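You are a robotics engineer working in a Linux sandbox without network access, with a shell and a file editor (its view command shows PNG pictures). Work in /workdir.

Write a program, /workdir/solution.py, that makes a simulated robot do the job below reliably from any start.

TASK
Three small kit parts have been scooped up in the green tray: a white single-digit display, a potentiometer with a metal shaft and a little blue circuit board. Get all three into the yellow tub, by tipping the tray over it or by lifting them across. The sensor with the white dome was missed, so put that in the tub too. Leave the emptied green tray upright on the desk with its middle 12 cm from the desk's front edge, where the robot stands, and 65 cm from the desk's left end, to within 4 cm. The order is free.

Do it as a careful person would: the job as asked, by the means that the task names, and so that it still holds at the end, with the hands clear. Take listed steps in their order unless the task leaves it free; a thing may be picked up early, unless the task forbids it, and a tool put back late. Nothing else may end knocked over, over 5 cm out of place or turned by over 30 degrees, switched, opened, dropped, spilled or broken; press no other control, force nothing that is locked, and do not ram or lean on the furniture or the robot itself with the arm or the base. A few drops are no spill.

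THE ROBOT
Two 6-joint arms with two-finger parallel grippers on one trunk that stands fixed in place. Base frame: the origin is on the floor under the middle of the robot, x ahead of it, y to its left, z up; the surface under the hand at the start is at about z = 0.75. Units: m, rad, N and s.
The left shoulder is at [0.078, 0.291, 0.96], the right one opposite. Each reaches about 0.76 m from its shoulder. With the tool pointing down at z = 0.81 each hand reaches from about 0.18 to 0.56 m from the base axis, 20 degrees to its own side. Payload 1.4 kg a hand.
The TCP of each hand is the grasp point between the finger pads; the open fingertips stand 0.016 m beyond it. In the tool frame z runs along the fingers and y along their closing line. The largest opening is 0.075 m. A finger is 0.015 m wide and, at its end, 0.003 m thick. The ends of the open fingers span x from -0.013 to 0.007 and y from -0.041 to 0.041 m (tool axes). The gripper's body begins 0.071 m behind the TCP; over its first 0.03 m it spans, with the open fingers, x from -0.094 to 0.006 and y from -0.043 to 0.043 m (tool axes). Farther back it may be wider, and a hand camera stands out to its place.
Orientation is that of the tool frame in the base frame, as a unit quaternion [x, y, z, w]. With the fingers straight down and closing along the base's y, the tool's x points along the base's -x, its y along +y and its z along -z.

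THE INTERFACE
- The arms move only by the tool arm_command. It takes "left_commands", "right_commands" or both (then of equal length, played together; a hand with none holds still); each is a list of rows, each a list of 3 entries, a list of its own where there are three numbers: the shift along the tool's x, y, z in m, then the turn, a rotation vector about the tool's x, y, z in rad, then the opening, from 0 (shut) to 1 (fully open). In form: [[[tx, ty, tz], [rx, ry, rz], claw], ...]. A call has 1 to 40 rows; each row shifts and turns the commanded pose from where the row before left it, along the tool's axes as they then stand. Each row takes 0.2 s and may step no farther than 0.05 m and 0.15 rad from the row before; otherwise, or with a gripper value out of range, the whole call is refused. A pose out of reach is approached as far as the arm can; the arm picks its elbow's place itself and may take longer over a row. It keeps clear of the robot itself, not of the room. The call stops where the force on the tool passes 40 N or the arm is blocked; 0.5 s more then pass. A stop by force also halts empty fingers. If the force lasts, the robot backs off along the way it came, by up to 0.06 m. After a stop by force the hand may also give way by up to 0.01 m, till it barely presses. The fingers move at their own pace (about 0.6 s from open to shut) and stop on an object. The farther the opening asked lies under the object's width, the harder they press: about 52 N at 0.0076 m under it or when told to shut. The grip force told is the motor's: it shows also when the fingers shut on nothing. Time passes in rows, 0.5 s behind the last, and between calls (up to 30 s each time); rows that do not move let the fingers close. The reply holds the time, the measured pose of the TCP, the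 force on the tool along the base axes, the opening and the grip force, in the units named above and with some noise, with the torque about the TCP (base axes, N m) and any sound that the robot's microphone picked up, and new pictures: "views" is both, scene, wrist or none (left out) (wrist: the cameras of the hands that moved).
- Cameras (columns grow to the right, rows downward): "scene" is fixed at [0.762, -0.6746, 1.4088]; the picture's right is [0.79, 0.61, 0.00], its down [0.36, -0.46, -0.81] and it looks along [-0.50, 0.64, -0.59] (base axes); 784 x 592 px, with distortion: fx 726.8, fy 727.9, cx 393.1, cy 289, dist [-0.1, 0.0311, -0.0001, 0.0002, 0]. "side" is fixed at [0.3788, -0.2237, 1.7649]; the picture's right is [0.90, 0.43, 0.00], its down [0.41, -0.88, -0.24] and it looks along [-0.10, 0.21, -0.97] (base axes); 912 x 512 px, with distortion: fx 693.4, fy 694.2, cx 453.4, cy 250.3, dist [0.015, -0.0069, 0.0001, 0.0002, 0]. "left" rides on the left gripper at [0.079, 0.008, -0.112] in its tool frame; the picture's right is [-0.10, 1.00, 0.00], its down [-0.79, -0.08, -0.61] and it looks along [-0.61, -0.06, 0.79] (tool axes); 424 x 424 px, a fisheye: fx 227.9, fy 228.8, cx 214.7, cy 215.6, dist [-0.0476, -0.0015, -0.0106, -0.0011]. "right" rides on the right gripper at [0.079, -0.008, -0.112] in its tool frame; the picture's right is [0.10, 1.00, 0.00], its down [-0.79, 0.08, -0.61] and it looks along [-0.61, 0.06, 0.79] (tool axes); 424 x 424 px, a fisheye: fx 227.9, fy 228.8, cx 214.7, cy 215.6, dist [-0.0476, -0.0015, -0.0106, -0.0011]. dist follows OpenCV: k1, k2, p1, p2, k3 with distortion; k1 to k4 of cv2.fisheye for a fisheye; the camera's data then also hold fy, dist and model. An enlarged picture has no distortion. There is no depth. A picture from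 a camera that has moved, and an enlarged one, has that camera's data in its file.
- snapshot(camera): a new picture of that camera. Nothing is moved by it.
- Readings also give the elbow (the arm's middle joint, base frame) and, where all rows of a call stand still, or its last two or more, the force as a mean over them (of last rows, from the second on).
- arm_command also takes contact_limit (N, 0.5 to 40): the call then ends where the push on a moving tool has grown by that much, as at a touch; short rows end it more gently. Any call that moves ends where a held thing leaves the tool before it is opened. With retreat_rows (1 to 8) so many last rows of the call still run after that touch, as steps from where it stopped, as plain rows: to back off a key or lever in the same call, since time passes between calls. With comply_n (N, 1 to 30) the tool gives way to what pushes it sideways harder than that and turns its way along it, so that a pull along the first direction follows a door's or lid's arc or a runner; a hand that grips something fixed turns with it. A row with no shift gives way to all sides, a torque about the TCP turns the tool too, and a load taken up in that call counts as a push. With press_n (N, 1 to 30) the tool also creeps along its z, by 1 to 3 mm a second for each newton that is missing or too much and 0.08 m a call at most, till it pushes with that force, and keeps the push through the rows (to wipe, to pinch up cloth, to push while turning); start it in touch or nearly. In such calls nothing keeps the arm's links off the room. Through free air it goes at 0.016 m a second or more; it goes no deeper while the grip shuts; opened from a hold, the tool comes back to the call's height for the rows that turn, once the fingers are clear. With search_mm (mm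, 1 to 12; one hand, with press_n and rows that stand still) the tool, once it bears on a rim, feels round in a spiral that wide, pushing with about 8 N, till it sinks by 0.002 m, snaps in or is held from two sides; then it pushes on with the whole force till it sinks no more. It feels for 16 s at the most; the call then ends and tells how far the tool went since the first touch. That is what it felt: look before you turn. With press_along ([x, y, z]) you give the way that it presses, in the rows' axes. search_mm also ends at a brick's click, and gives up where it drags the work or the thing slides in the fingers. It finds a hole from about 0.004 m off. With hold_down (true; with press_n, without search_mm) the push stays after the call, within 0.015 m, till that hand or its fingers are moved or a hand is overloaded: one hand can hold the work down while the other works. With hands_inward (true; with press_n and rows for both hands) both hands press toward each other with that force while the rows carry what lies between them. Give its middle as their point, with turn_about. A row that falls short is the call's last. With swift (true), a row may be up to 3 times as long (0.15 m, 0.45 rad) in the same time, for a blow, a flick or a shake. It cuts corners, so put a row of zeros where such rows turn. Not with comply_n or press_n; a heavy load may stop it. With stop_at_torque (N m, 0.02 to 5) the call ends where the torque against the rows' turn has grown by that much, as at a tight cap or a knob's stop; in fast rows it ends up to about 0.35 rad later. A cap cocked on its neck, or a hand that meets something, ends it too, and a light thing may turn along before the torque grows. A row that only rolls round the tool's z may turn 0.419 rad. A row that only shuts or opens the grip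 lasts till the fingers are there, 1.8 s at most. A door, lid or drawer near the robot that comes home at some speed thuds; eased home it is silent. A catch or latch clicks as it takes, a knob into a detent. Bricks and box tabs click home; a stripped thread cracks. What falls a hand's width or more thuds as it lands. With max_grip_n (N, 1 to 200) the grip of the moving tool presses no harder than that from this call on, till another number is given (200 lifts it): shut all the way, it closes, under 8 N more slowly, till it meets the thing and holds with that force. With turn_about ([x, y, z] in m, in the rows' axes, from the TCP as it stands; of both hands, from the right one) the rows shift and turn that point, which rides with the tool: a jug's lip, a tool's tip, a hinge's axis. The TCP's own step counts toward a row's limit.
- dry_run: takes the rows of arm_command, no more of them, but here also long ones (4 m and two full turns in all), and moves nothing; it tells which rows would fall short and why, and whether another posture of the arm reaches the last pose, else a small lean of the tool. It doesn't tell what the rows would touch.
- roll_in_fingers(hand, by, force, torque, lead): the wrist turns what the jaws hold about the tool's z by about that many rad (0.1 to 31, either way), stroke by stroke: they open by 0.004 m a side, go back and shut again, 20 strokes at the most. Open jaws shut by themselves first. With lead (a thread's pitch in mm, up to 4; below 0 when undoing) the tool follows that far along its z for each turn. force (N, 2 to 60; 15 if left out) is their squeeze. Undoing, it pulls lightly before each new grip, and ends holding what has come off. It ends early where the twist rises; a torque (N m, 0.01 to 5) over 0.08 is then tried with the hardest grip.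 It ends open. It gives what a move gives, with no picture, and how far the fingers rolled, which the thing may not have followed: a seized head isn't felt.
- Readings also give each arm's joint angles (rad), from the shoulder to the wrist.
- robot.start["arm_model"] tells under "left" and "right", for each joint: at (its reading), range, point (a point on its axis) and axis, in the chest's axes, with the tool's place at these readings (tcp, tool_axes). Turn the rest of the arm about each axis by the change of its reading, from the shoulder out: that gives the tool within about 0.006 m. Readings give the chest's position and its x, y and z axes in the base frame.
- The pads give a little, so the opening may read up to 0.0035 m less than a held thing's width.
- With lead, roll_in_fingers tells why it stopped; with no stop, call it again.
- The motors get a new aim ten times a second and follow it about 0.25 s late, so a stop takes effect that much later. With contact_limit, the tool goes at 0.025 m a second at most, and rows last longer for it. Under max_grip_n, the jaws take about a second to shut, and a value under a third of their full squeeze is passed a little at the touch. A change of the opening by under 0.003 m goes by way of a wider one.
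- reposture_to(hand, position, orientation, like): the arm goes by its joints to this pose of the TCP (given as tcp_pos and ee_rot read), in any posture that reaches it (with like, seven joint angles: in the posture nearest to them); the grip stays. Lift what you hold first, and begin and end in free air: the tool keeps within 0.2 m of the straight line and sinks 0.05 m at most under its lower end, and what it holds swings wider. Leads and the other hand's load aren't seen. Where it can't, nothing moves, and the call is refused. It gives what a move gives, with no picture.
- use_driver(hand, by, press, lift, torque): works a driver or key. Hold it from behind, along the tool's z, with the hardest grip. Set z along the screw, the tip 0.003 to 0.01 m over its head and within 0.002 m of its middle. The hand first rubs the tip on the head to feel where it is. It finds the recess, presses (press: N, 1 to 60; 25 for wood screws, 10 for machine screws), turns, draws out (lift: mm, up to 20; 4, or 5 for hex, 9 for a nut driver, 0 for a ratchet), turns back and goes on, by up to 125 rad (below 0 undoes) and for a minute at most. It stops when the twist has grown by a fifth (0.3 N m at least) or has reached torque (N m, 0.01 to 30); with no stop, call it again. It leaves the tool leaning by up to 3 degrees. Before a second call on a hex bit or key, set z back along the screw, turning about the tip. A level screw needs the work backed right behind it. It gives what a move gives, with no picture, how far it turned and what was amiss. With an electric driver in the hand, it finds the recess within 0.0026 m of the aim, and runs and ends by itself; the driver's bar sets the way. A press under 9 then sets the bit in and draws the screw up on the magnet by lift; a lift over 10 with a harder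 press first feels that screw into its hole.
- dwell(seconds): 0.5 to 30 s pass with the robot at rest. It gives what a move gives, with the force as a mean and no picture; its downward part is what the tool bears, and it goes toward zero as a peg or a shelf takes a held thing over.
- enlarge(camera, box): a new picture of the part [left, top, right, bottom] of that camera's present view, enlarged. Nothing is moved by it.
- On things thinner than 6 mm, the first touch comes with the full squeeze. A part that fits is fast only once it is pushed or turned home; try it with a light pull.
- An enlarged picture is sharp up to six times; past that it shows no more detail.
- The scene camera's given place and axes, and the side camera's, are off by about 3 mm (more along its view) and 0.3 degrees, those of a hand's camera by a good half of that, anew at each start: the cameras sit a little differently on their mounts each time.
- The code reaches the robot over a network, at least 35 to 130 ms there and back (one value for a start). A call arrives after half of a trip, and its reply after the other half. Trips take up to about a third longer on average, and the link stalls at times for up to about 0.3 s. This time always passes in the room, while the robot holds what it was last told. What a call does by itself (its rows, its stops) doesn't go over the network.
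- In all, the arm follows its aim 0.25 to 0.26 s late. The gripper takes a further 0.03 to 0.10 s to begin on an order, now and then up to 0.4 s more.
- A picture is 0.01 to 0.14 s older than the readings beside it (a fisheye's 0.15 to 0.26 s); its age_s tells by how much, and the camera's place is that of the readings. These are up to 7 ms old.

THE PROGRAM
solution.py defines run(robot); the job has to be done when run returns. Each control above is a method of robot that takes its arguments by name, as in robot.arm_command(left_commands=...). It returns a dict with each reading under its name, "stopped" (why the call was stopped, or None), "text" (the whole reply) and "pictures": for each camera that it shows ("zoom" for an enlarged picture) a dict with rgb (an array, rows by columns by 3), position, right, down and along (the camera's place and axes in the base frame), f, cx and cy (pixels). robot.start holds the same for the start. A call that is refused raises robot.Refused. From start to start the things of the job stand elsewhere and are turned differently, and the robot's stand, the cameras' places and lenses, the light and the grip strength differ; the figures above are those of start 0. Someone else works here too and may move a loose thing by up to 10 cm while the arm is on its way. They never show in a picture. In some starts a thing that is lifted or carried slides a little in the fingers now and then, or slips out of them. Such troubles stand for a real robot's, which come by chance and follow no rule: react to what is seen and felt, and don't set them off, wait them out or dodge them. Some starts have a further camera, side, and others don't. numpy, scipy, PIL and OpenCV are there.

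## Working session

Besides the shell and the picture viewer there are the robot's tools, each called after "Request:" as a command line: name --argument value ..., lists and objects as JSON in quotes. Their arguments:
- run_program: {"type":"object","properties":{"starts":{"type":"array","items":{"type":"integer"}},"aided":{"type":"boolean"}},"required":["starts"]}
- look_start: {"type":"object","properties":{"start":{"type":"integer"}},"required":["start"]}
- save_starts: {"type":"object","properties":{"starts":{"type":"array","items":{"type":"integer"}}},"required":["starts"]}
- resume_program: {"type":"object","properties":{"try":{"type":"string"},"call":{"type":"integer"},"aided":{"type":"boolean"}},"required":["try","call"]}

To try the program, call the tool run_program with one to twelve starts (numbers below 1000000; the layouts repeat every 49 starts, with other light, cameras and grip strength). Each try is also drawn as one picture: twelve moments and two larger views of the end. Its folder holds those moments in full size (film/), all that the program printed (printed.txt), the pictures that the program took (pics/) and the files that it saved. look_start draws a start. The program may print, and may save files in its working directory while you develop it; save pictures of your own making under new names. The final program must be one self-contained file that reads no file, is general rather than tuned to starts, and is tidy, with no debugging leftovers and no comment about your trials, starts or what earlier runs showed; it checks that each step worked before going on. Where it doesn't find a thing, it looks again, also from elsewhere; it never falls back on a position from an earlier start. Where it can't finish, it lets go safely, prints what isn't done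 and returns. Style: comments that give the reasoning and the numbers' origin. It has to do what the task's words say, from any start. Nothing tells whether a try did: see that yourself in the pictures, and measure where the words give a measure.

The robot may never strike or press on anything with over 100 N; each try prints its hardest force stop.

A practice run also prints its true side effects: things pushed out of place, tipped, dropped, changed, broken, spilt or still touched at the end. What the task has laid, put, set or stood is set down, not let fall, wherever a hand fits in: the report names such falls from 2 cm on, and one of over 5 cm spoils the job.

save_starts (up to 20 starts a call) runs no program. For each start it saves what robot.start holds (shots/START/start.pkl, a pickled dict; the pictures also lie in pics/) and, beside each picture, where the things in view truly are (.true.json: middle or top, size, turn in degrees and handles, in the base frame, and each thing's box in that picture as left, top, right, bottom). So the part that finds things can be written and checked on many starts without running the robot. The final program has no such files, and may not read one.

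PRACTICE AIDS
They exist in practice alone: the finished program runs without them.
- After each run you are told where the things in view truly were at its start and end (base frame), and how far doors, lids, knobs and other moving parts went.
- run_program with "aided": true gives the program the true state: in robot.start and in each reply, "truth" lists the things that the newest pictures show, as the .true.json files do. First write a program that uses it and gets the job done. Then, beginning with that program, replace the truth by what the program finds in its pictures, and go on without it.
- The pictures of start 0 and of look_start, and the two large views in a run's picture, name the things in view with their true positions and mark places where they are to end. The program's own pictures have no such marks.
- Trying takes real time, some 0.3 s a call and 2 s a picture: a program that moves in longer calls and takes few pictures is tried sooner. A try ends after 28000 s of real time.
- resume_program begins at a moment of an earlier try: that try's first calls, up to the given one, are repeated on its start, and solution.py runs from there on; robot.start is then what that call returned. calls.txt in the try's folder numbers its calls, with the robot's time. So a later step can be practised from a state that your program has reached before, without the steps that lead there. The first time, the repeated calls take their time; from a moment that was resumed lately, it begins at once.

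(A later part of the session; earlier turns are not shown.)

```bash
cd /workdir; cat src/b_arm.py
```

```text
from a_geom import *


# ---------------------------------------------------------------- arms

# A finger's outline, measured from pictures of it: along the tool's z, where its slanted
# edge lies in x and how thick it is. Its straight edge runs along x = 0.006.
STATIONS = [-0.060, -0.050, -0.035, 0.0, 0.0145]
SLANTED_EDGE = [-0.095, -0.090, -0.055, -0.018, -0.006]
THICKNESS = [0.025, 0.021, 0.017, 0.006, 0.003]


class Trouble(Exception):
    """A step did not work; the job looks again and tries anew."""


class Chain:
    """One arm's kinematics in closed form, from the model that the robot gives.

    The joints are a swivel, three parallel ones (shoulder, elbow, wrist pitch), the
    wrist's yaw and the tool's roll; the third of the seven readings never changes.
    """

    JOINTS = [0, 1, 3, 4, 5, 6]

    def __init__(self, model, chest):
        self.at = np.array(model['at'])[self.JOINTS]
        self.low, self.high = np.array(model['range'])[self.JOINTS].T
        self.points = np.array(model['point'])[self.JOINTS] + chest
        self.axes = np.array(model['axis'])[self.JOINTS]
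        self.axes /= np.linalg.norm(self.axes, axis=1, keepdims=True)
        self.tcp = np.array(model['tcp']) + chest
        self.tool = Rotation.from_matrix(np.transpose(model['tool_axes'])).as_matrix()
        self.base, self.shoulder, elbow, pitch, yaw, roll = self.points
        along = self.tool[:, 2]
        wrist = roll + along * dot(yaw - roll, along)
        self.wrist_to_tcp = (self.tcp - wrist) @ self.tool
        self.upper, self.fore, self.neck = np.linalg.norm(
            [elbow - self.shoulder, pitch - elbow, wrist - pitch], axis=1)
        self.zero = self._angles(self.tcp, self.tool)
        side = np.cross(UP, heading(self.zero[0]))
        natural = [UP, side, side, side, np.cross(wrist - pitch, side), along]
        self.signs = np.sign(dot(self.axes, np.array(natural)))
        # The elbow is kept short of straight, where it could flip over.
        self.low[2] = self.at[2] - self.zero[2] + 0.06

    def _angles(self, place, axes):
        wrist = place - axes @ self.wrist_to_tcp - self.base
        swivel = np.arctan2(wrist[..., 1], wrist[..., 0])
        outward, along = heading(swivel), axes[..., 2]
        side = np.cross(UP, outward)
        pitch = np.arctan2(dot(along, outward), along[..., 2]) % (2 * np.pi)
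        neck = outward * np.sin(pitch)[..., None] + UP * np.cos(pitch)[..., None]
        joint, shoulder = wrist - self.neck * neck, self.shoulder - self.base
        out = dot(joint, outward) - np.hypot(*shoulder[:2])
        up = joint[..., 2] - shoulder[2]
        cosine = ((out ** 2 + up ** 2 - self.upper ** 2 - self.fore ** 2)
                  / (2 * self.upper * self.fore))
        bend = np.arccos(np.clip(cosine, -1, 1))
        lean = np.arctan2(out, up) - np.arctan2(self.fore * np.sin(bend),
                                                self.upper + self.fore * np.cos(bend))
        across = np.cross(side, neck)
        yaw = np.arcsin(np.clip(dot(along, side), -1, 1))
        roll = np.arctan2(dot(np.cross(across, axes[..., 0]), along), dot(across, axes[..., 0]))
        return np.stack([swivel, lean, bend, pitch - lean - bend, yaw, roll], -1)

    def inverse(self, place, axes):
        """Joint angles for tool poses; a pose too far away gets a straight elbow."""
        middle = (self.low + self.high) / 2
        return middle + wrap(self.at + self.signs * (self._angles(place, axes) - self.zero) - middle)

    def forward(self, joints):
        place, axes = self.tcp, self.tool
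        for index in reversed(range(6)):
            turn = rot(np.multiply.outer(joints[..., index] - self.at[index], self.axes[index]))
            place = self.points[index] + dot(turn, (place - self.points[index])[..., None, :])
            axes = turn @ axes
        return place, axes


class Arm:
    """Moves one hand in true coordinates, in spite of friction and of wrong readings."""

    FULL_OPENING = 0.075
    # Friction holds each joint this far (rad) behind its aim, as aims and readings show.
    FRICTION = np.array([0.003, 0.011, 0.005, 0.005, 0.0045, 0.0045])
    # The readings err by an offset in each joint and a shift of the whole arm. These are
    # the likely sizes, which make up the 2 to 6 degrees that a hand is said to be off.
    LIKELY_ERROR = np.r_[np.radians([1.2, 1.2, 1.2, 3.5, 3.5, 4.0]), 0.010, 0.010, 0.010]
    # A fingertip's outline as its camera sees it: tool axes, y from the face of the pad.
    TIP_OUTLINE = np.array([(-19.1, 0, -1.4), (-5.6, 0, 14.2), (5.7, 0, 14.1),
                            (5.9, 2.4, 14.6), (4.6, 6.4, -1.4)]) / 1000

    def __init__(self, robot, side):
        self.robot, self.side = robot, side
        self.outward = 1 if side == 'left' else -1
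        self.reading = robot.start
        self.chain = Chain(robot.start['arm_model'][side], robot.start['chest position'])
        self.error, self.sightings = np.zeros(9), []
        self.aim = self.joints
        self.bias, self.sense = np.zeros(6), np.zeros(6)
        self.opening = self.width
        self.eye = View(robot.start['pictures'][side])
        place, axes = self.read_pose
        self.eye.move(axes.T, -place, place)
        self.eye_error = np.zeros(3)

    @property
    def read_pose(self):
        return (np.array(self.reading[f'{self.side}_tcp_pos']),
                Rotation.from_quat(self.reading[f'{self.side}_ee_rot']).as_matrix())

    @property
    def joints(self):
        return np.array(self.reading[f'{self.side}_joint angles'])[Chain.JOINTS]

    @property
    def width(self):
        return self.reading[f'{self.side}_width']

    @property
    def pose(self):
        """Where the tool truly is, as far as the error has been learnt."""
        place, axes = self.read_pose
        turn, shift = self._correction(self.joints, self.error)
        return place + shift, turn @ axes

    def bearing(self, point):
        return np.arctan2(point[1] - self.chain.base[1], point[0] - self.chain.base[0])

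    def span(self, point):
        return np.linalg.norm((point - self.chain.base)[:2])

    def _correction(self, joints, error):
        (read_place, place), (read_axes, axes) = self.chain.forward(
            np.array([joints, joints + error[:6]]))
        return axes @ read_axes.T, place + error[6:] - read_place

    def learn(self, turn, shift, doubt):
        """Take in that the tool truly lies turned and shifted by this much from `pose`."""
        known_turn, known_shift = self._correction(self.joints, self.error)
        self.sightings.append((self.joints, turn @ known_turn, known_shift + shift, doubt))

        def misfit(error):
            parts = [error / self.LIKELY_ERROR]
            for joints, seen_turn, seen_shift, sigma in self.sightings:
                model_turn, model_shift = self._correction(joints, error)
                parts.append(np.r_[rotvec(model_turn @ seen_turn.T),
                                   model_shift - seen_shift] / sigma)
            return np.concatenate(parts)

        self.error = least_squares(misfit, self.error, x_scale=self.LIKELY_ERROR, max_nfev=3).x

    def solve(self, place, axes, spare=0.09):
        """Joint readings for true poses, and whether each joint has `spare` rad left."""
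        joints = self.chain.inverse(place - self.error[6:], axes) - self.error[:6]
        room = np.minimum(joints - self.chain.low, self.chain.high - joints).min(-1)
        return np.clip(joints, self.chain.low, self.chain.high), room > spare

    def poses(self, joints):
        place, axes = self.chain.forward(joints + self.error[:6])
        return place + self.error[6:], axes

    def _send(self, aims, **options):
        """Command these joint angles, one row each."""
        aims = np.clip(aims, self.chain.low + 0.01, self.chain.high - 0.01)
        for first in range(0, len(aims), 40):
            places, axes = self.chain.forward(np.vstack([self.aim, aims[first:first + 40]]))
            rows = [[((places[k + 1] - places[k]) @ axes[k]).tolist(),
                     rotvec(axes[k].T @ axes[k + 1]).tolist(),
                     min(self.opening / self.FULL_OPENING, 1.0)] for k in range(len(places) - 1)]
            self.reading = self.robot.arm_command(**{f'{self.side}_commands': rows}, **options)
            self.aim = aims[first + len(rows) - 1]
            fell_short = any('out of reach' in key for key in self.reading)
            if self.reading['stopped'] or fell_short:
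                # The robot has dropped the rest of its aim, so start afresh from the reading.
                self.aim, self.bias, self.sense = self.joints, np.zeros(6), np.zeros(6)
            if self.reading['stopped']:
                raise Trouble(f"the {self.side} arm was stopped: {self.reading['stopped']}")

    def follow(self, path, speed=0.18):
        """Go along a path of joint angles, gently at both ends, leading each joint by
        its friction. `speed` is the top speed in m/s; 1 rad of turning counts as 0.3 m."""
        places, axes = self.chain.forward(path)
        turns = np.linalg.norm(rotvec(np.swapaxes(axes[:-1], 1, 2) @ axes[1:]), axis=1)
        steps = np.maximum(np.linalg.norm(np.diff(places, axis=0), axis=1), 0.3 * turns)
        covered = np.r_[0, np.cumsum(steps + 1e-9)]
        marks = [0.0]
        while marks[-1] < covered[-1]:
            to_end = min(marks[-1], covered[-1] - marks[-1])
            marks.append(marks[-1] + min(0.2 * speed, 0.003 + 0.6 * to_end))
        targets = np.stack([np.interp(marks, covered, column) for column in path.T], -1)
        aims = [self.aim]
        for change, target in zip(np.diff(targets, axis=0), targets[1:]):
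            self.sense = np.clip(self.sense + change / 0.002, -1, 1)
            aims += self._steps(aims[-1], target + self.bias + self.sense * self.FRICTION)
        self._send(aims[1:])

    def _steps(self, first, last):
        """Rows from one aim to the next, within a row's limits of 0.05 m and 0.15 rad."""
        places, axes = self.chain.forward(np.array([first, last]))
        size = max(np.linalg.norm(places[1] - places[0]) / 0.045,
                   np.linalg.norm(rotvec(axes[0].T @ axes[1])) / 0.135)
        return list(np.linspace(first, last, int(size) + 2)[1:])

    def way(self, first, last):
        """Joint angles from one posture to another: with the tool on a straight line
        where all of that is in reach, and otherwise joint by joint."""
        places, axes = self.poses(np.array([first, last]))
        turn = rotvec(axes[0].T @ axes[1])
        length = max(np.linalg.norm(places[1] - places[0]), 0.3 * abs(last - first).max())
        shares = np.linspace(0, 1, int(length / 0.006) + 3)[:, None]
        path, reached = self.solve(places[0] + shares * (places[1] - places[0]),
                                   axes[0] @ rot(shares * turn), spare=0.0)
        if reached[1:-1].all() and abs(np.diff(path, axis=0)).max() < 0.25:
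            return path
        return first + shares * (last - first)

    def glide(self, place, axes, speed=0.06):
        self.follow(self.way(self.joints, self.solve(place, axes)[0]), speed)

    def settle(self, place, axes, within=0.0015, tries=4):
        """Work off what friction and sag have left; tells how far off the tool still is."""
        target = self.solve(place, axes)[0]
        for _ in range(tries):
            if np.linalg.norm(self.pose[0] - place) < within:
                break
            missing = target - self.joints
            # A joint that must turn back first has to cross its band of friction.
            sense = np.where(abs(missing) > 0.0015, 0.7 * np.sign(missing), self.sense)
            sense = np.where(sense * self.sense > 0, self.sense, sense)
            self.bias = np.clip(self.bias + 0.7 * missing * (sense == self.sense), -0.03, 0.03)
            self.sense = sense
            self._send(self._steps(self.aim, target + self.bias + sense * self.FRICTION))
        return np.linalg.norm(self.pose[0] - place)

    def fingers(self, opening, **options):
        """Open or shut; five rows of 0.2 s cover the jaws' delay and their travel."""
        self.opening = opening
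        # A thing that shifts between the closing jaws stops the call, but not the jaws.
        for _ in range(3):
            with suppress(Trouble):
                self._send([self.aim] * 5, **options)
                break
        return self.width

    def camera(self, place, axes):
        """The hand camera's model for a pose of the tool."""
        view = copy(self.eye)
        view.move(axes, place, np.zeros(3))
        return view

    def look(self, point=None, radius=None):
        """A picture from the hand: the whole view, or enlarged round a point."""
        # A picture is up to 0.26 s old, so the arm first rests for longer than that.
        self.reading = self.robot.dwell(seconds=0.5)
        box = None if point is None else self.camera(*self.pose).box_around(point, radius)
        view = take_picture(self.robot, self.side, box)
        turn, shift = self._correction(self.joints, self.error)
        view.move(turn, shift + self.pose[1] @ self.eye_error, self.read_pose[0])
        view.hand = self._shadow(view)
        return view

    def _shadow(self, view):
        """The pixels in which the hand itself shows, with 2 mm to spare."""
        place, axes = self.pose
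        rays = view.rays(np.moveaxis(np.indices(view.size[::-1] // 2)[::-1], 0, -1) * 2) @ axes
        eye = (view.position - place) @ axes
        hand = rays[..., 2] < 0.05
        for z in np.linspace(-0.1, 0.016, 40):
            x, y, _ = np.moveaxis(eye + rays * (z - eye[2]) / np.maximum(rays[..., 2:], 0.05), -1, 0)
            if z < STATIONS[0]:
                hand |= (x < 0.016) & (abs(y) < 0.055)
            else:
                hand |= ((x < 0.008) & (x > np.interp(z, STATIONS, SLANTED_EDGE) - 0.002)
                         & (abs(y) > self.width / 2 - 0.002)
                         & (abs(y) < self.width / 2 + np.interp(z, STATIONS, THICKNESS) + 0.002))
        return cv2.resize(np.float32(hand), view.size)

    def check_eye(self):
        """The camera sits up to 5 mm off its given place on the hand. Where the open
        fingertips show in its picture tells by how much."""
        place, axes = self.pose
        view = self.look(place + 0.012 * axes[:, 2], 0.048)
        view.move(axes.T, -place, place)
        light = ndimage.gaussian_filter(np.log(view.rgb.mean(-1) + 8), 0.5)
        shares = np.linspace(0.04, 0.96, 12)[:, None, None]
        edges = np.diff(self.TIP_OUTLINE, axis=0)
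        points = (self.TIP_OUTLINE[:-1] + shares * edges + [0, self.width / 2, 0]).reshape(-1, 3)
        points, edges = (np.vstack([one, one * [1, -1, 1]])
                         for one in (points, np.tile(edges, (len(shares), 1))))
        normals = np.cross(edges, points - view.position)
        normals /= np.linalg.norm(normals, axis=1, keepdims=True)
        # Along the line of sight a shift shows less, so the steps are longer that way.
        sight = points.mean(0) - view.position
        sight /= np.linalg.norm(sight)
        directions = np.array([np.cross([0, 1, 0], sight), [0, 1, 0], 2 * sight])
        shift = np.zeros(3)
        for step, count in ((0.0008, 7), (0.0002, 4)):
            steps = step * np.arange(-count, count + 1)
            shifts = shift + np.stack(grid(steps, steps, steps[2:-2]), -1) @ directions
            inside, outside = (view.sample(light, points - shifts[:, None] + side * normals)
                               for side in (-0.0005, 0.0005))
            contrast = np.tanh(2 * abs(inside - outside)).mean(1)
            shift = shifts[contrast.argmax()]
        if contrast.max() > 0.45:
            self.eye_error = self.eye_error + shift
            self.eye.position = view.position + shift
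        return contrast.max() > 0.45
```

```bash
cd /workdir; cat src/c_bins.py src/c_desk.py src/c_sensor.py
```

```text
from a_geom import *


# ---------------------------------------------------------------- tray and tub

# Outer sizes. `ridge` weighs red, green and blue so that the lit top of the rim stands
# out both from the shaded walls and from the wood. `period` is the turn that looks alike.
Kind = namedtuple('Kind', 'name length width height colour ridge period')
TRAY = Kind('green tray', 0.130, 0.090, 0.0242, 'green', (-0.7, 1.0, 0.0), np.pi)
TUB = Kind('yellow tub', 0.074, 0.074, 0.050, 'yellow', (0.5, 0.5, -1.0), np.pi / 2)
WALL = 0.002


class Bin:
    """The tray or the tub, standing upright on the desk."""

    def __init__(self, kind, place, yaw):
        self.kind, self.yaw = kind, yaw
        self.middle = np.array([place[0], place[1], DESK + kind.height])
        self.axes = rot(UP * yaw)
        self.half = np.array([kind.length, kind.width]) / 2

    def outside(self, points):
        """Level distance from the outer faces of the walls, negative within them."""
        beyond = abs((points - self.middle) @ self.axes[:, :2]) - self.half
        return np.linalg.norm(np.maximum(beyond, 0), axis=-1) + np.minimum(beyond.max(-1), 0)

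    def distance(self, points):
        """Distance from the walls."""
        level = abs(self.outside(points) + WALL / 2) - WALL / 2
        return extruded(level, points[..., 2] - self.middle[2])

    def corners(self, drop=0.0):
        signs = np.array([(1, 1), (-1, 1), (-1, -1), (1, -1)])
        return self.middle + (signs * self.half) @ self.axes[:, :2].T - UP * drop

    def rim(self):
        """Points along the rim's outer edge, short of the round corners, and their normals."""
        points, normals = [], []
        corners = self.corners()
        for first, second in zip(corners, np.roll(corners, -1, 0)):
            length = np.linalg.norm(second - first)
            along = (second - first) / length
            steps = np.arange(0.008, length - 0.0079, 0.003)
            points.append(first + steps[:, None] * along)
            normals.append(np.tile(np.cross(along, UP), (len(steps), 1)))
        return np.vstack(points), np.vstack(normals)

    def silhouette(self, view, chart):
        """The cells that the bin hides from the view in a plan at the height of its rim."""
        foot = self.corners(self.kind.height) - view.position
        foot = view.position + foot * (self.middle[2] - view.position[2]) / foot[:, 2:]
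        cells = chart.index(np.vstack([self.corners(), foot]))[:, ::-1]
        mask = np.zeros(chart.xy.shape[:2], np.uint8)
        cv2.fillConvexPoly(mask, cv2.convexHull(np.int32(cells * 16)), 1, shift=4)
        return mask


def extruded(level, above):
    """Distance from an upright solid, given that from its outline and that over its top."""
    return (np.hypot(np.maximum(level, 0), np.maximum(above, 0))
            + np.minimum(np.maximum(level, above), 0))


def find_bin(view, kind):
    """The place where a patch of the bin's colour has the bin's outline, or None."""
    top = DESK + kind.height
    if view.position[2] < top + 0.03:
        return None
    colour = getattr(view.colours, kind.colour).astype(np.float32)
    # Wood speaks against the bin; other colours may be contents, a label or a finger.
    votes = colour - 0.9 * view.colours.wood - 0.1 * (1 - colour)
    spread = cv2.blur(view.sample(colour, WORKSPACE.at(top)),
                      (int(kind.width / WORKSPACE.cell),) * 2)
    best_score, best = 0.4, None
    for share, place in WORKSPACE.peaks(spread, 0.05, 3):
        if share < 0.3:
            break
        chart = Chart(place, 0.14, 0.0015)
        plan, coloured = (view.sample(image, chart.at(top)) for image in (votes, colour))
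        for yaw in np.arange(0, kind.period, np.radians(3)):
            shape = Bin(kind, place, yaw).silhouette(view, chart)
            ring = cv2.dilate(shape, chart.disc(0.012)) - shape
            scores = (cv2.filter2D(plan, -1, np.float32(shape), borderType=0)
                      - cv2.filter2D(coloured, -1, np.float32(ring), borderType=0)) / shape.sum()
            if scores.max() > best_score:
                best_score = scores.max()
                best = Bin(kind, chart.xy[np.unravel_index(scores.argmax(), scores.shape)], yaw)
    return best


def fit_rim(view, guess, level):
    """Fit the rim to the picture's ridges. Gives the turn about its middle, the shift and
    the share of the rim that was found. `level` is for a camera whose tilt is known."""
    ridge = ndimage.gaussian_filter(view.rgb @ np.float32(guess.kind.ridge), 0.7)
    points, normals = guess.rim()
    arms = points - guess.middle
    leeway = np.array([0.01, 0.01, 0.1, 0.02, 0.02, 0.0005] if level
                      else [0.1, 0.1, 0.1, 0.02, 0.02, 0.02])

    def moved(motion, offsets):
        return guess.middle + motion[3:] + offsets @ rot(motion[:3]).T

    def refine(motion, reach):
        across = np.linspace(-reach, reach, 61)

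        def step_at(depth):
            inner, outer = (view.sample(ridge, moved(motion, arms[:, None] + normals[:, None]
                                                     * (across[:, None] - depth + side)), np.nan)
                            for side in (-0.0004, 0.0004))
            return inner - outer

        # The rim's top is a stripe that is brighter than what lies on either side of it.
        rise, fall = step_at(0.0), -step_at(WALL)
        strength = np.nan_to_num(np.minimum(rise, fall) + 0.3 * (rise + fall))
        peak = strength.argmax(1)
        found = (strength.max(1) > 2) & (peak > 0) & (peak < len(across) - 1)
        if found.sum() < 20:
            return motion, 0.0
        on_rim = arms[found] + normals[found] * across[peak[found], None]
        seen = view.project(moved(motion, on_rim))
        along = view.project(moved(motion, on_rim + 0.001 * np.cross(normals[found], UP))) - seen
        square = along[:, ::-1] * [1, -1] / (np.linalg.norm(along, axis=1, keepdims=True) + 1e-9)
        pixel = np.linalg.norm(guess.middle - view.position) / view.focal[0]

        def misfit(trial):
            off = dot(view.project(moved(trial, arms[found])) - seen, square) * pixel
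            return np.r_[off, 0.0001 * trial / leeway]

        fit = least_squares(misfit, motion, loss='cauchy', f_scale=max(0.0001, reach / 15),
                            x_scale=leeway, max_nfev=6)
        return fit.x, np.sum(abs(fit.fun[:-6]) < 0.00025) / len(points)

    tilts = [(0, 0)] if level else [(0, 0), (1, 0), (-1, 0), (0, 1), (0, -1)]
    best_motion, best_share = np.zeros(6), 0.0
    for tilt in tilts:
        motion = np.r_[0.08 * np.array(tilt), np.zeros(4)]
        for reach in (0.010, 0.006, 0.003, 0.0015, 0.001):
            motion, share = refine(motion, reach)
        if share > best_share:
            best_motion, best_share = motion, share
        if share > 0.8:
            break
    return best_motion[:3], best_motion[3:], best_share
from c_bins import *


# ---------------------------------------------------------------- the desk and what lies on it

class Heap:
    """Things known by the cells that they cover and a height that they stay under."""

    def __init__(self, chart, covered, top):
        self.chart, self.top = chart, top
        self.level = np.clip(chart.depth(~covered) - chart.depth(covered), -1, 1)

    def distance(self, points):
        return extruded(self.chart.read(self.level, points, 1.0), points[..., 2] - self.top)


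class Part(Heap):
    """A small loose thing, known by its outline. None is higher than 17 mm."""

    def __init__(self, chart, covered, floor):
        super().__init__(chart, covered, floor + 0.017)
        self.floor, self.area = floor, covered.sum() * chart.cell ** 2
        self.middle = self.core = chart.at(floor + 0.006)[covered].mean(0)
        edge = covered & ~chart.grow(covered, -chart.cell)
        self.cloud = np.vstack([chart.at(floor + z)[edge] for z in (0.004, 0.008, 0.012)])


def find_parts(view, chart, floor, region):
    """Small things that stand out from the plain surface that fills most of a region."""
    points = chart.at(floor + 0.006)
    region = region & view.shows(points)
    if region.sum() < 100:
        return []
    colours = view.colours
    plans = [view.sample(image, points) for image in (colours.red, colours.blue, colours.shade)]
    usual = [np.median(plan[region]) for plan in plans]
    red, blue, shade = (plan - middle for plan, middle in zip(plans, usual))
    tint = unit(np.array(usual[:2]))
    # Shade makes a surface darker and its tint deeper, so that is no sign of a thing. A
    # paler tint, another tint or more light are; the limits lie just past what stains show.
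    odd = region & ((red * tint[0] + blue * tint[1] < -0.18)
                    | (abs(red * tint[1] - blue * tint[0]) > 0.32) | (shade > 0.33))
    odd = ndimage.binary_fill_holes(chart.grow(chart.grow(odd, 0.002), -0.002))
    # Things that touch are told apart by their thick middles; pins and shafts are thin.
    groups = ndimage.label(odd)[0]
    depth = cv2.GaussianBlur(chart.depth(odd), (0, 0), 1.0)
    cores = [core for core in chart.peaks(depth, 0.018, 8) if core[0] > 0.0025]
    if not cores:
        return []
    remoteness = [np.where(groups == groups[tuple(np.int32(chart.index(place).round()))],
                           np.linalg.norm(chart.xy - place, axis=-1) - radius, 1.0)
                  for radius, place in cores]
    nearest, claimed = np.argmin(remoteness, 0), np.min(remoteness, 0) < 0.02
    return [Part(chart, claimed & (nearest == index), floor) for index in range(len(cores))]


def parts_in_tray(view, tray):
    chart, floor = Chart(tray.middle, 0.09, 0.001), DESK + WALL
    points = chart.at(floor + 0.006)
    mouth = view.on_plane(view.project(points), tray.middle[2])
    return find_parts(view, chart, floor,
                      np.maximum(tray.outside(points), tray.outside(mouth) + 0.001) < -WALL)


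class Ground:
    """Where pictures have shown bare desk, and where the one high thing near the work, a
    whitish kit box. All else is taken for the mat and the flat packs that lie on it."""

    PACKS, BOX = DESK + 0.013, DESK + 0.039

    def __init__(self):
        self.bare = np.zeros(WORKSPACE.xy.shape[:2], bool)
        self.box = self.bare.copy()

    def add(self, view):
        colours, grow = view.colours, WORKSPACE.grow
        wood = np.float32(colours.wood | colours.green | colours.yellow)
        bare = (view.sample(wood, WORKSPACE.at(DESK)) > 0.5) & view.shows(WORKSPACE.at(DESK))
        self.bare |= grow(grow(bare, -0.015), 0.015)
        # What is white both at the box's foot and at its rim is the box, not its shadow.
        bright = colours.light > 1.45 * np.median(colours.light[colours.wood])
        white = np.float32(ndimage.binary_fill_holes(colours.grey & bright))
        box = np.all([view.sample(white, WORKSPACE.at(z)) > 0.5 for z in (DESK, self.BOX)], 0)
        self.box |= box & grow(grow(box, -0.03), 0.036)

    def heaps(self, free):
        """The obstacles, but for the cells known to be free."""
        grow = WORKSPACE.grow
        covered = grow(grow(~self.bare & ~free, -0.009), 0.009)
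        return [Heap(WORKSPACE, covered, self.PACKS),
                Heap(WORKSPACE, grow(self.box & ~self.bare, 0.003) & ~free, self.BOX)]
from a_geom import *


# ---------------------------------------------------------------- the sensor

def rectangle(half_x, half_y, z, step=0.003):
    """Points round a level rectangle, and their outward normals."""
    points, normals = [], []
    for sign in (1, -1):
        for x in np.arange(step / 2, half_x, step):
            points += [(x, sign * half_y, z), (-x, sign * half_y, z)]
            normals += [(0, sign, 0)] * 2
        for y in np.arange(step / 2, half_y, step):
            points += [(sign * half_x, y, z), (sign * half_x, -y, z)]
            normals += [(sign, 0, 0)] * 2
    return np.array(points), np.array(normals, float)


class Sensor:
    """The sensor on its feet: a green board that carries a white plinth and the dome.
    Its pose is the middle of the board's top, then its yaw. Sizes are from pictures."""

    BOARD = (0.012, 0.016)
    PLINTH, PLINTH_TOP = 0.0115, 0.0031
    DOME, DOME_MIDDLE = 0.0107, 0.003
    FEET = 0.0103
    STANDING = DESK + 0.002 + FEET

    def __init__(self, pose, likeness):
        self.middle, self.yaw, self.likeness = pose[:3], pose[3], likeness

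    @property
    def core(self):
        return self.middle + self.DOME_MIDDLE * UP

    @property
    def floor(self):
        return self.middle[2] - self.FEET

    @staticmethod
    def whiteness(view):
        return view.colours.grey * np.clip((view.colours.light - 50) / 40, 0, 1)

    @classmethod
    def score_all_turns(cls, view, places, reach):
        """For each place the best score, and the yaw that gives it."""
        yaws = degrees(0, 165, 15)
        scores = np.array([np.concatenate([
            cls.score(view, np.c_[some, np.full(len(some), yaw)], reach)
            for some in np.array_split(places, len(places) // 1000 + 1)]) for yaw in yaws])
        return scores.max(0), yaws[scores.argmax(0)]

    @classmethod
    def score(cls, view, poses, reach):
        """How well the picture fits each pose, from 0 to 1: bright inside the outlines and
        darker `reach` outside them, green at the board's ends, and a white dome."""
        middles, axes = poses[:, None, :3], rot(poses[:, 3:] * UP)
        # All is worked out in the sensor's own axes.
        eye = (view.position - middles) @ axes
        dome = cls.DOME_MIDDLE * UP
        sight = unit(dome - eye)
        level = unit(np.cross(sight, UP))

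        def seen(image, points):
            return view.sample(image, middles + points @ np.swapaxes(axes, 1, 2))

        def past_dome(points):
            return np.linalg.norm(np.cross(dome - eye, unit(points - eye)), axis=-1) > cls.DOME + 3e-4

        def past_plinth(points):
            rays = points - eye
            on_top = points + rays * (cls.PLINTH_TOP - points[..., 2:]) / rays[..., 2:]
            return abs(on_top[..., :2]).max(-1) > cls.PLINTH

        def contrast(points, normals):
            rays = unit(points - eye)
            across = unit(normals - rays * dot(rays, normals)[..., None])
            return np.tanh(2.5 * (seen(view.colours.shade, points - reach * across)
                                  - seen(view.colours.shade, points + reach * across)))

        def mean(values, visible):
            return (values * visible).sum(1) / (visible.sum(1) + 1)

        board, board_normals = rectangle(*cls.BOARD, 0.0)
        plinth, plinth_normals = rectangle(cls.PLINTH, cls.PLINTH, cls.PLINTH_TOP)
        angles = degrees(-10, 190, 10)[:, None]
        radial = np.cos(angles) * level + np.sin(angles) * np.cross(level, sight)
        skyline = dome + cls.DOME * radial
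        edges = mean(np.hstack([contrast(board, board_normals), contrast(plinth, plinth_normals),
                                contrast(skyline, radial)]),
                     np.hstack([past_dome(board) & past_plinth(board), past_dome(plinth),
                                past_plinth(skyline) & (skyline[..., 2] > cls.PLINTH_TOP)]))
        ends = np.stack(grid([-0.009, -0.006, -0.003, 0.003, 0.006, 0.009], [-0.0137, 0.0137], [0]), -1)
        green = mean(seen(np.clip(-view.colours.red / 0.3, 0, 1), ends),
                     past_dome(ends) & past_plinth(ends))
        face = dome + np.hstack([0.004 * radial[:, ::5], 0.008 * radial[:, 1::2]])
        white = seen(cls.whiteness(view), face).mean(1)
        return white * (0.6 * edges + 0.4 * green)

    @property
    def cloud(self):
        """Points on the board, the feet, the plinth and the dome."""
        turn, rise = grid(degrees(0, 337.5, 22.5), np.radians([10, 25, 45, 70]))
        dome = self.DOME * (heading(turn) * np.cos(rise)[:, None] + UP * np.sin(rise)[:, None])
        points = np.vstack([rectangle(*self.BOARD, 0.0)[0],
                            rectangle(0.010, 0.013, -0.006, 0.006)[0],
                            rectangle(self.PLINTH, self.PLINTH, self.PLINTH_TOP)[0],
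                            dome + self.DOME_MIDDLE * UP])
        return self.middle + points @ rot(self.yaw * UP).T


def fit_sensor(view, near, radius):
    """The sensor's best pose within `radius` of a place, from an enlarged picture."""
    sight = unit(near - view.position)
    level = unit(np.cross(sight, UP))
    slanted = np.cross(level, sight)
    steps = np.arange(-radius, radius + 1e-6, 0.002)
    sideways, upward = grid(steps, steps)
    places = near + sideways[:, None] * level + upward[:, None] * slanted
    places = view.on_plane(view.project(places), near[2])
    places = places[view.sample(Sensor.whiteness(view), places + 0.008 * UP) > 0.3]
    if not len(places):
        return Sensor(np.r_[near, 0], 0.0)
    scores, yaws = Sensor.score_all_turns(view, places, 0.0015)
    sight = unit(places[scores.argmax()] - view.position)
    spread = np.diag([0.0, 0.0, 0.0, 0.1])
    spread[:3, :3] = 0.001 * level, 0.001 * np.cross(level, sight), 0.006 * sight
    fits = []
    for start in np.argsort(-scores)[:3]:
        pose = np.r_[places[start], yaws[start]]
        for reach, scale in ((0.0007, 1.0), (0.00035, 0.4)):
            pose, likeness = climb(lambda poses: Sensor.score(view, poses, reach), pose, scale * spread, 4)
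        fits.append(Sensor(pose, likeness))
    return max(fits, key=lambda fit: fit.likeness)


def sensor_candidates(view, count):
    """Places in a whole picture that may hold the sensor, the likeliest first."""
    points = WORKSPACE.at(Sensor.STANDING)
    white = view.sample(Sensor.whiteness(view), points + 0.008 * UP)
    # The dome is white all over, and what lies round it is not.
    spots = (cv2.blur(white, (3, 3)) > 0.6) & (cv2.blur(white, (15, 15)) < 0.8)
    scores = np.zeros_like(white)
    if spots.any():
        scores[spots] = Sensor.score_all_turns(view, points[spots], 0.002)[0]
    return [np.r_[place, Sensor.STANDING] for _, place in WORKSPACE.peaks(scores, 0.025, count)]
```

```bash
cd /workdir; cat src/d_plan.py
```

```text
from b_arm import *
from c_desk import *
from c_sensor import *


# ---------------------------------------------------------------- keeping clear

PAD = np.array([-0.002, 0.0, 0.009])


def hand_shape(side):
    """Points on a shut hand in tool axes, each with the share of the half opening by which
    it moves along y and the room that it should have."""
    points = []
    for z in np.r_[0.0145:-0.026:-0.004, -0.030:-0.061:-0.0075]:
        edge, thickness = np.interp(z, STATIONS, SLANTED_EDGE), np.interp(z, STATIONS, THICKNESS)
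        for x in np.linspace(edge, 0.006, int((0.006 - edge) / 0.009) + 2):
            points += [(x, finger * y, z, finger) for finger in (1, -1) for y in (0, thickness)]
    # Nothing else may stand between the fingers either.
    points += [(x, 0, 0.0145, share) for x in (-0.005, 0.005) for share in np.linspace(-0.75, 0.75, 7)]
    x, y, z = grid(np.linspace(-0.094, 0.006, 8), np.linspace(-0.043, 0.043, 6), [-0.065, -0.1])
    points += list(zip(x, y, z, 0 * x))
    # The camera is a cube of 20 mm on a rod, 8 mm to the hand's own side.
    points += [(x, 0, -0.117, 0) for x in np.arange(0.02, 0.08, 0.01)]
    points += [(0.087 + 0.014 * np.cos(angle), 0.008 * side + y, -0.122 + 0.014 * np.sin(angle), 0)
               for angle in np.arange(8) * np.pi / 4 for y in (-0.01, 0.01)]
    points = np.array(points)
    # A wrong angle counts for more the farther a point is from the fingertips.
    room = np.interp(np.linalg.norm(points[:, :3] - PAD, axis=1), [0.0, 0.06], [0.004, 0.007])
    return points[:, :3], points[:, 3], room


HANDS = {'left': hand_shape(1), 'right': hand_shape(-1)}


def tips_below(axes, opening):
    """How far the lowest corner of the fingertips lies under the TCP."""
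    up = axes[..., 2, :]
    return (0.006 * abs(up[..., 0]) + (opening / 2 + 0.003) * abs(up[..., 1])
            - 0.0145 * up[..., 2])


def robot_distance(points):
    """Distance from the beam across the robot's front and from the arms' feet on it."""
    beyond = abs(points - [0.05, 0.0, 0.83]) - [0.12, 0.425, 0.03]
    beam = np.linalg.norm(np.maximum(beyond, 0), axis=-1) + np.minimum(beyond.max(-1), 0)
    level = np.hypot(points[..., 0] - 0.06, abs(points[..., 1]) - 0.3) - 0.045
    return np.minimum(beam, extruded(level, points[..., 2] - 1.0))


def crowding(arm, obstacles, places, axes, openings, load=None):
    """For each pose, how much room (m) the hand and its load lack."""
    shape, shares, room = HANDS[arm.side]
    shape = np.tile(shape, (len(places), 1, 1))
    shape[..., 1] += np.multiply.outer(np.broadcast_to(openings, len(places)) / 2, shares)
    if load is not None:
        shape = np.concatenate([shape, np.tile(load, (len(places), 1, 1))], 1)
        room = np.r_[room, np.full(len(load), 0.006)]
    points = places[:, None] + shape @ np.swapaxes(axes, 1, 2)
    gap = np.minimum(robot_distance(points) + 0.003, points[..., 2] - DESK + 0.002)
    low = points[..., 2] < DESK + TUB.height + 0.015
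    for obstacle in obstacles:
        gap[low] = np.minimum(gap[low], obstacle.distance(points[low]))
    lack = np.maximum(room - gap, 0)
    # The sum tells a wall that cuts through the hand from one that only grazes it.
    return lack.max(1) + 0.03 * lack.sum(1)


def cheapest(costs, usable, extra):
    """The usable candidate with the least sum of its cost and a dearer `extra` cost,
    as (index, sum). Candidates that cannot win any more are not worked out."""
    order = np.flatnonzero(usable)[np.argsort(costs[usable])]
    best, least = None, np.inf
    for first in range(0, min(len(order), 6000), 150):
        batch = order[first:first + 150]
        if costs[batch[0]] >= least:
            break
        totals = costs[batch] + extra(batch)
        if totals.min() < least:
            best, least = batch[totals.argmin()], totals.min()
    return best, least


def travel(arm, obstacles, place, axes, load=None, speed=0.18, lifts=(0, 0.03, 0.06, 0.1, 0.16)):
    """Go to a pose by the lowest way that has room."""
    start = arm.poses(arm.joints)
    best, least = None, np.inf
    for lift in lifts:
        height = min(start[0][2], place[2]) + lift
        stops = [arm.joints]
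        stops += [arm.solve(np.r_[at[:2], height], turned)[0]
                  for at, turned in (start, (place, axes)) if at[2] < height]
        stops.append(arm.solve(place, axes)[0])
        path = np.vstack([arm.way(first, last) for first, last in zip(stops, stops[1:])])
        lack = crowding(arm, obstacles, *arm.poses(path), max(arm.width, arm.opening), load)
        excess = lack.max() - max(lack[0], lack[-1])
        if excess < least:
            best, least = path, excess
        if excess < 0.0005:
            break
    if least > 0.012:
        raise Trouble(f'the {arm.side} hand has no clear way')
    arm.follow(best, speed)


# ---------------------------------------------------------------- choosing poses

# Costs have no unit: 1 is a slight drawback, such as a millimetre of missing room.
Plan = namedtuple('Plan', 'cost place axes opening')
NO_PLAN = Plan(np.inf, None, None, None)
HOVER = 0.04


def plan_look(arm, obstacles, point, turn=0.0, distance=0.09):
    """A pose from which the camera looks steeply down on a point, past the fingers."""
    yaw, tilt, aside, ahead = grid(turn + degrees(-30, 30, 10), degrees(0, 72, 3),
                                   [0.04, 0.02, 0.0, -0.02], distance + np.array([0, 0.03, 0.07]))
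    axes = tool_axes(arm.bearing(point) + yaw, tilt)
    target = np.stack([aside, 0 * aside, ahead], -1)
    places = point - dot(axes, target[:, None])
    sight = dot(axes, (target - arm.eye.position)[:, None])
    slant = np.arccos(-sight[:, 2] / np.linalg.norm(sight, axis=1))
    costs = 10 * slant + 8 * abs(yaw - turn) + 50 * (0.04 - aside) + 20 * (ahead - distance)
    usable = arm.solve(places, axes)[1] & (places[:, 2] > DESK + 0.075)
    best, cost = cheapest(costs, usable, lambda k: 1000 * crowding(
        arm, obstacles, places[k] - 0.015 * UP, axes[k], arm.FULL_OPENING))
    return NO_PLAN if best is None else Plan(cost, places[best], axes[best], arm.FULL_OPENING)


def plan_grasp(arm, obstacles, thing, shun=()):
    """A pinch across a small thing, if possible not along a closing line in `shun`."""
    middle = thing.core
    yaw, tilt, roll = grid(degrees(-105, 105, 7.5), np.r_[degrees(0, 42, 3), degrees(44, 64, 1)],
                           degrees(-40, 40, 5))
    axes = tool_axes(arm.bearing(middle) + yaw, tilt, roll)
    near = arm.solve(middle - axes @ (PAD + [0, 0, 0.008]), axes)[1]
    # The play on either side covers the errors of sight and of aim.
    pose, ahead, play = grid(np.flatnonzero(near), np.linspace(-0.004, 0.006, 6), [0.007, 0.005])
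    low, high = (edge((thing.cloud - middle) @ axes[..., 1].T, 0)[pose] for edge in (np.min, np.max))
    yaw, tilt, axes = yaw[pose], tilt[pose], axes[pose]
    closing, width = axes[..., 1], high - low
    openings = np.minimum(width + 2 * play, arm.FULL_OPENING)
    forward = unit(np.cross(closing, UP))
    upward = np.cross(forward, closing)
    places = middle + closing * (low + high)[:, None] / 2 + forward * ahead[:, None] - axes @ PAD
    sunk = thing.floor + 0.002 + tips_below(axes, openings) - places[:, 2]
    places += upward * (sunk / upward[:, 2])[:, None]
    # Pads that do not reach some way past the thing's middle squeeze it out.
    x, _, z = np.einsum('ni,nij->jn', middle - places, axes)
    cover = np.min([STATIONS[-1] - z, 0.006 - x, 0.75 * (x - np.interp(z, STATIONS, SLANTED_EDGE))], 0)
    slope = np.degrees(abs(np.arcsin(closing[:, 2])))
    # The narrowest way across meets flat sides; a level closing line lifts squarely; and
    # at 15 degrees of lean the wedge of the fingers stands nearly upright.
    costs = (400 * (width - width[slope < 3].min(initial=1)) + 0.2 * slope
             + 1e6 * np.maximum(0.0055 - cover, 0) ** 2 + 1000 * (0.007 - play)
             + 3 * abs(tilt - np.radians(15)) + 0.7 * abs(yaw))
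    for failed in shun:
        costs += 3 * (abs(closing @ failed) > np.cos(np.radians(12)))
    best, cost = cheapest(costs, arm.solve(places, axes, spare=0.05)[1], lambda k: 1000 * crowding(
        arm, obstacles, places[k], axes[k], openings[k]))
    return NO_PLAN if best is None else Plan(cost, places[best], axes[best], openings[best])


def plan_release(arm, obstacles, tub, load, opening, gap, taken=()):
    """A pose that holds the load (points in tool axes) `gap` over the tub's floor."""
    yaw, tilt, along, across = grid(degrees(-90, 90, 7.5), degrees(-15, 50, 5),
                                    np.linspace(-0.015, 0.015, 7), [-0.005, 0.0, 0.005])
    yaw = yaw + arm.bearing(tub.middle)
    axes = tool_axes(yaw, tilt)
    spots = tub.middle + heading(yaw) * along[:, None] + axes[..., 1] * across[:, None]
    places = spots - axes @ load.mean(0)
    below = np.maximum(-(axes[:, 2] @ load.T).min(1), tips_below(axes, opening))
    places[:, 2] = DESK + WALL + gap + below
    costs = 3 * abs(tilt - np.radians(15)) + 0.7 * abs(yaw - arm.bearing(tub.middle))
    for spot in taken:
        costs += 100 * np.maximum(0.025 - np.linalg.norm(spots - spot, axis=1), 0)
    usable = arm.solve(places, axes)[1] & arm.solve(places + (0.065 - gap) * UP, axes)[1]
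    # The fingers are made wider than they are, to centre them between the walls.
    best, cost = cheapest(costs, usable, lambda k: 1000 * crowding(
        arm, obstacles, places[k], axes[k], opening + 0.004, load))
    return NO_PLAN if best is None else Plan(cost, places[best], axes[best], opening)


def plan_shift(arm, obstacles, contents, tray, goal):
    """Where to pinch a wall of the tray and where to set it down, as two plans."""
    opening = 0.020
    wall, slide, flip, tilt, turn, goal_x, goal_y = grid(
        np.arange(4), [-0.025, 0.0, 0.025], [0, np.pi], degrees(0, 54, 3), degrees(-30, 30, 15),
        [-0.012, 0.0, 0.012], [-0.012, 0.0, 0.012])
    normal = tray.yaw + wall * np.pi / 2
    yaw = normal + np.pi / 2 + flip
    grips = (heading(normal) * (tray.half[wall % 2] - WALL / 2)[:, None]
             + heading(normal + np.pi / 2) * slide[:, None])
    axes, end_axes = tool_axes(yaw, tilt), tool_axes(yaw + turn, tilt)
    places = tray.middle + grips - axes @ PAD
    # The tips go 15 mm down the 22 mm of the wall's inside.
    places[:, 2] = tray.middle[2] - 0.015 + tips_below(axes, opening)
    goals = np.stack([goal[0] + goal_x, goal[1] + goal_y, 0 * turn + tray.middle[2]], -1)
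    ends = goals + dot(rot(turn[:, None] * UP), (places - tray.middle)[:, None])
    costs = (3 * abs(tilt - np.radians(15)) + 4 * abs(turn) + 60 * abs(slide) + (wall % 2 == 0)
             + 150 * np.hypot(goal_x, goal_y) + 0.7 * abs(wrap(yaw - arm.bearing(tray.middle))))
    usable = np.all([arm.solve(at + lift * UP, turned)[1] for lift in (0, HOVER)
                     for at, turned in ((places, axes), (ends, end_axes))], 0)
    rim = tray.rim()[0] - tray.middle

    def lack(k):
        outline = goals[k, None] + rim @ np.swapaxes(rot(turn[k, None] * UP), 1, 2) - 0.015 * UP
        gap = np.min([obstacle.distance(outline).min(1) for obstacle in obstacles], 0)
        return (1000 * crowding(arm, obstacles + contents, places[k], axes[k], opening)
                + 1000 * crowding(arm, obstacles, ends[k], end_axes[k], opening)
                + 300 * np.maximum(0.02 - gap, 0))

    best, cost = cheapest(costs, usable, lack)
    if best is None:
        return NO_PLAN, NO_PLAN
    return (Plan(cost, places[best], axes[best], opening),
            Plan(cost, ends[best], end_axes[best], opening))
```

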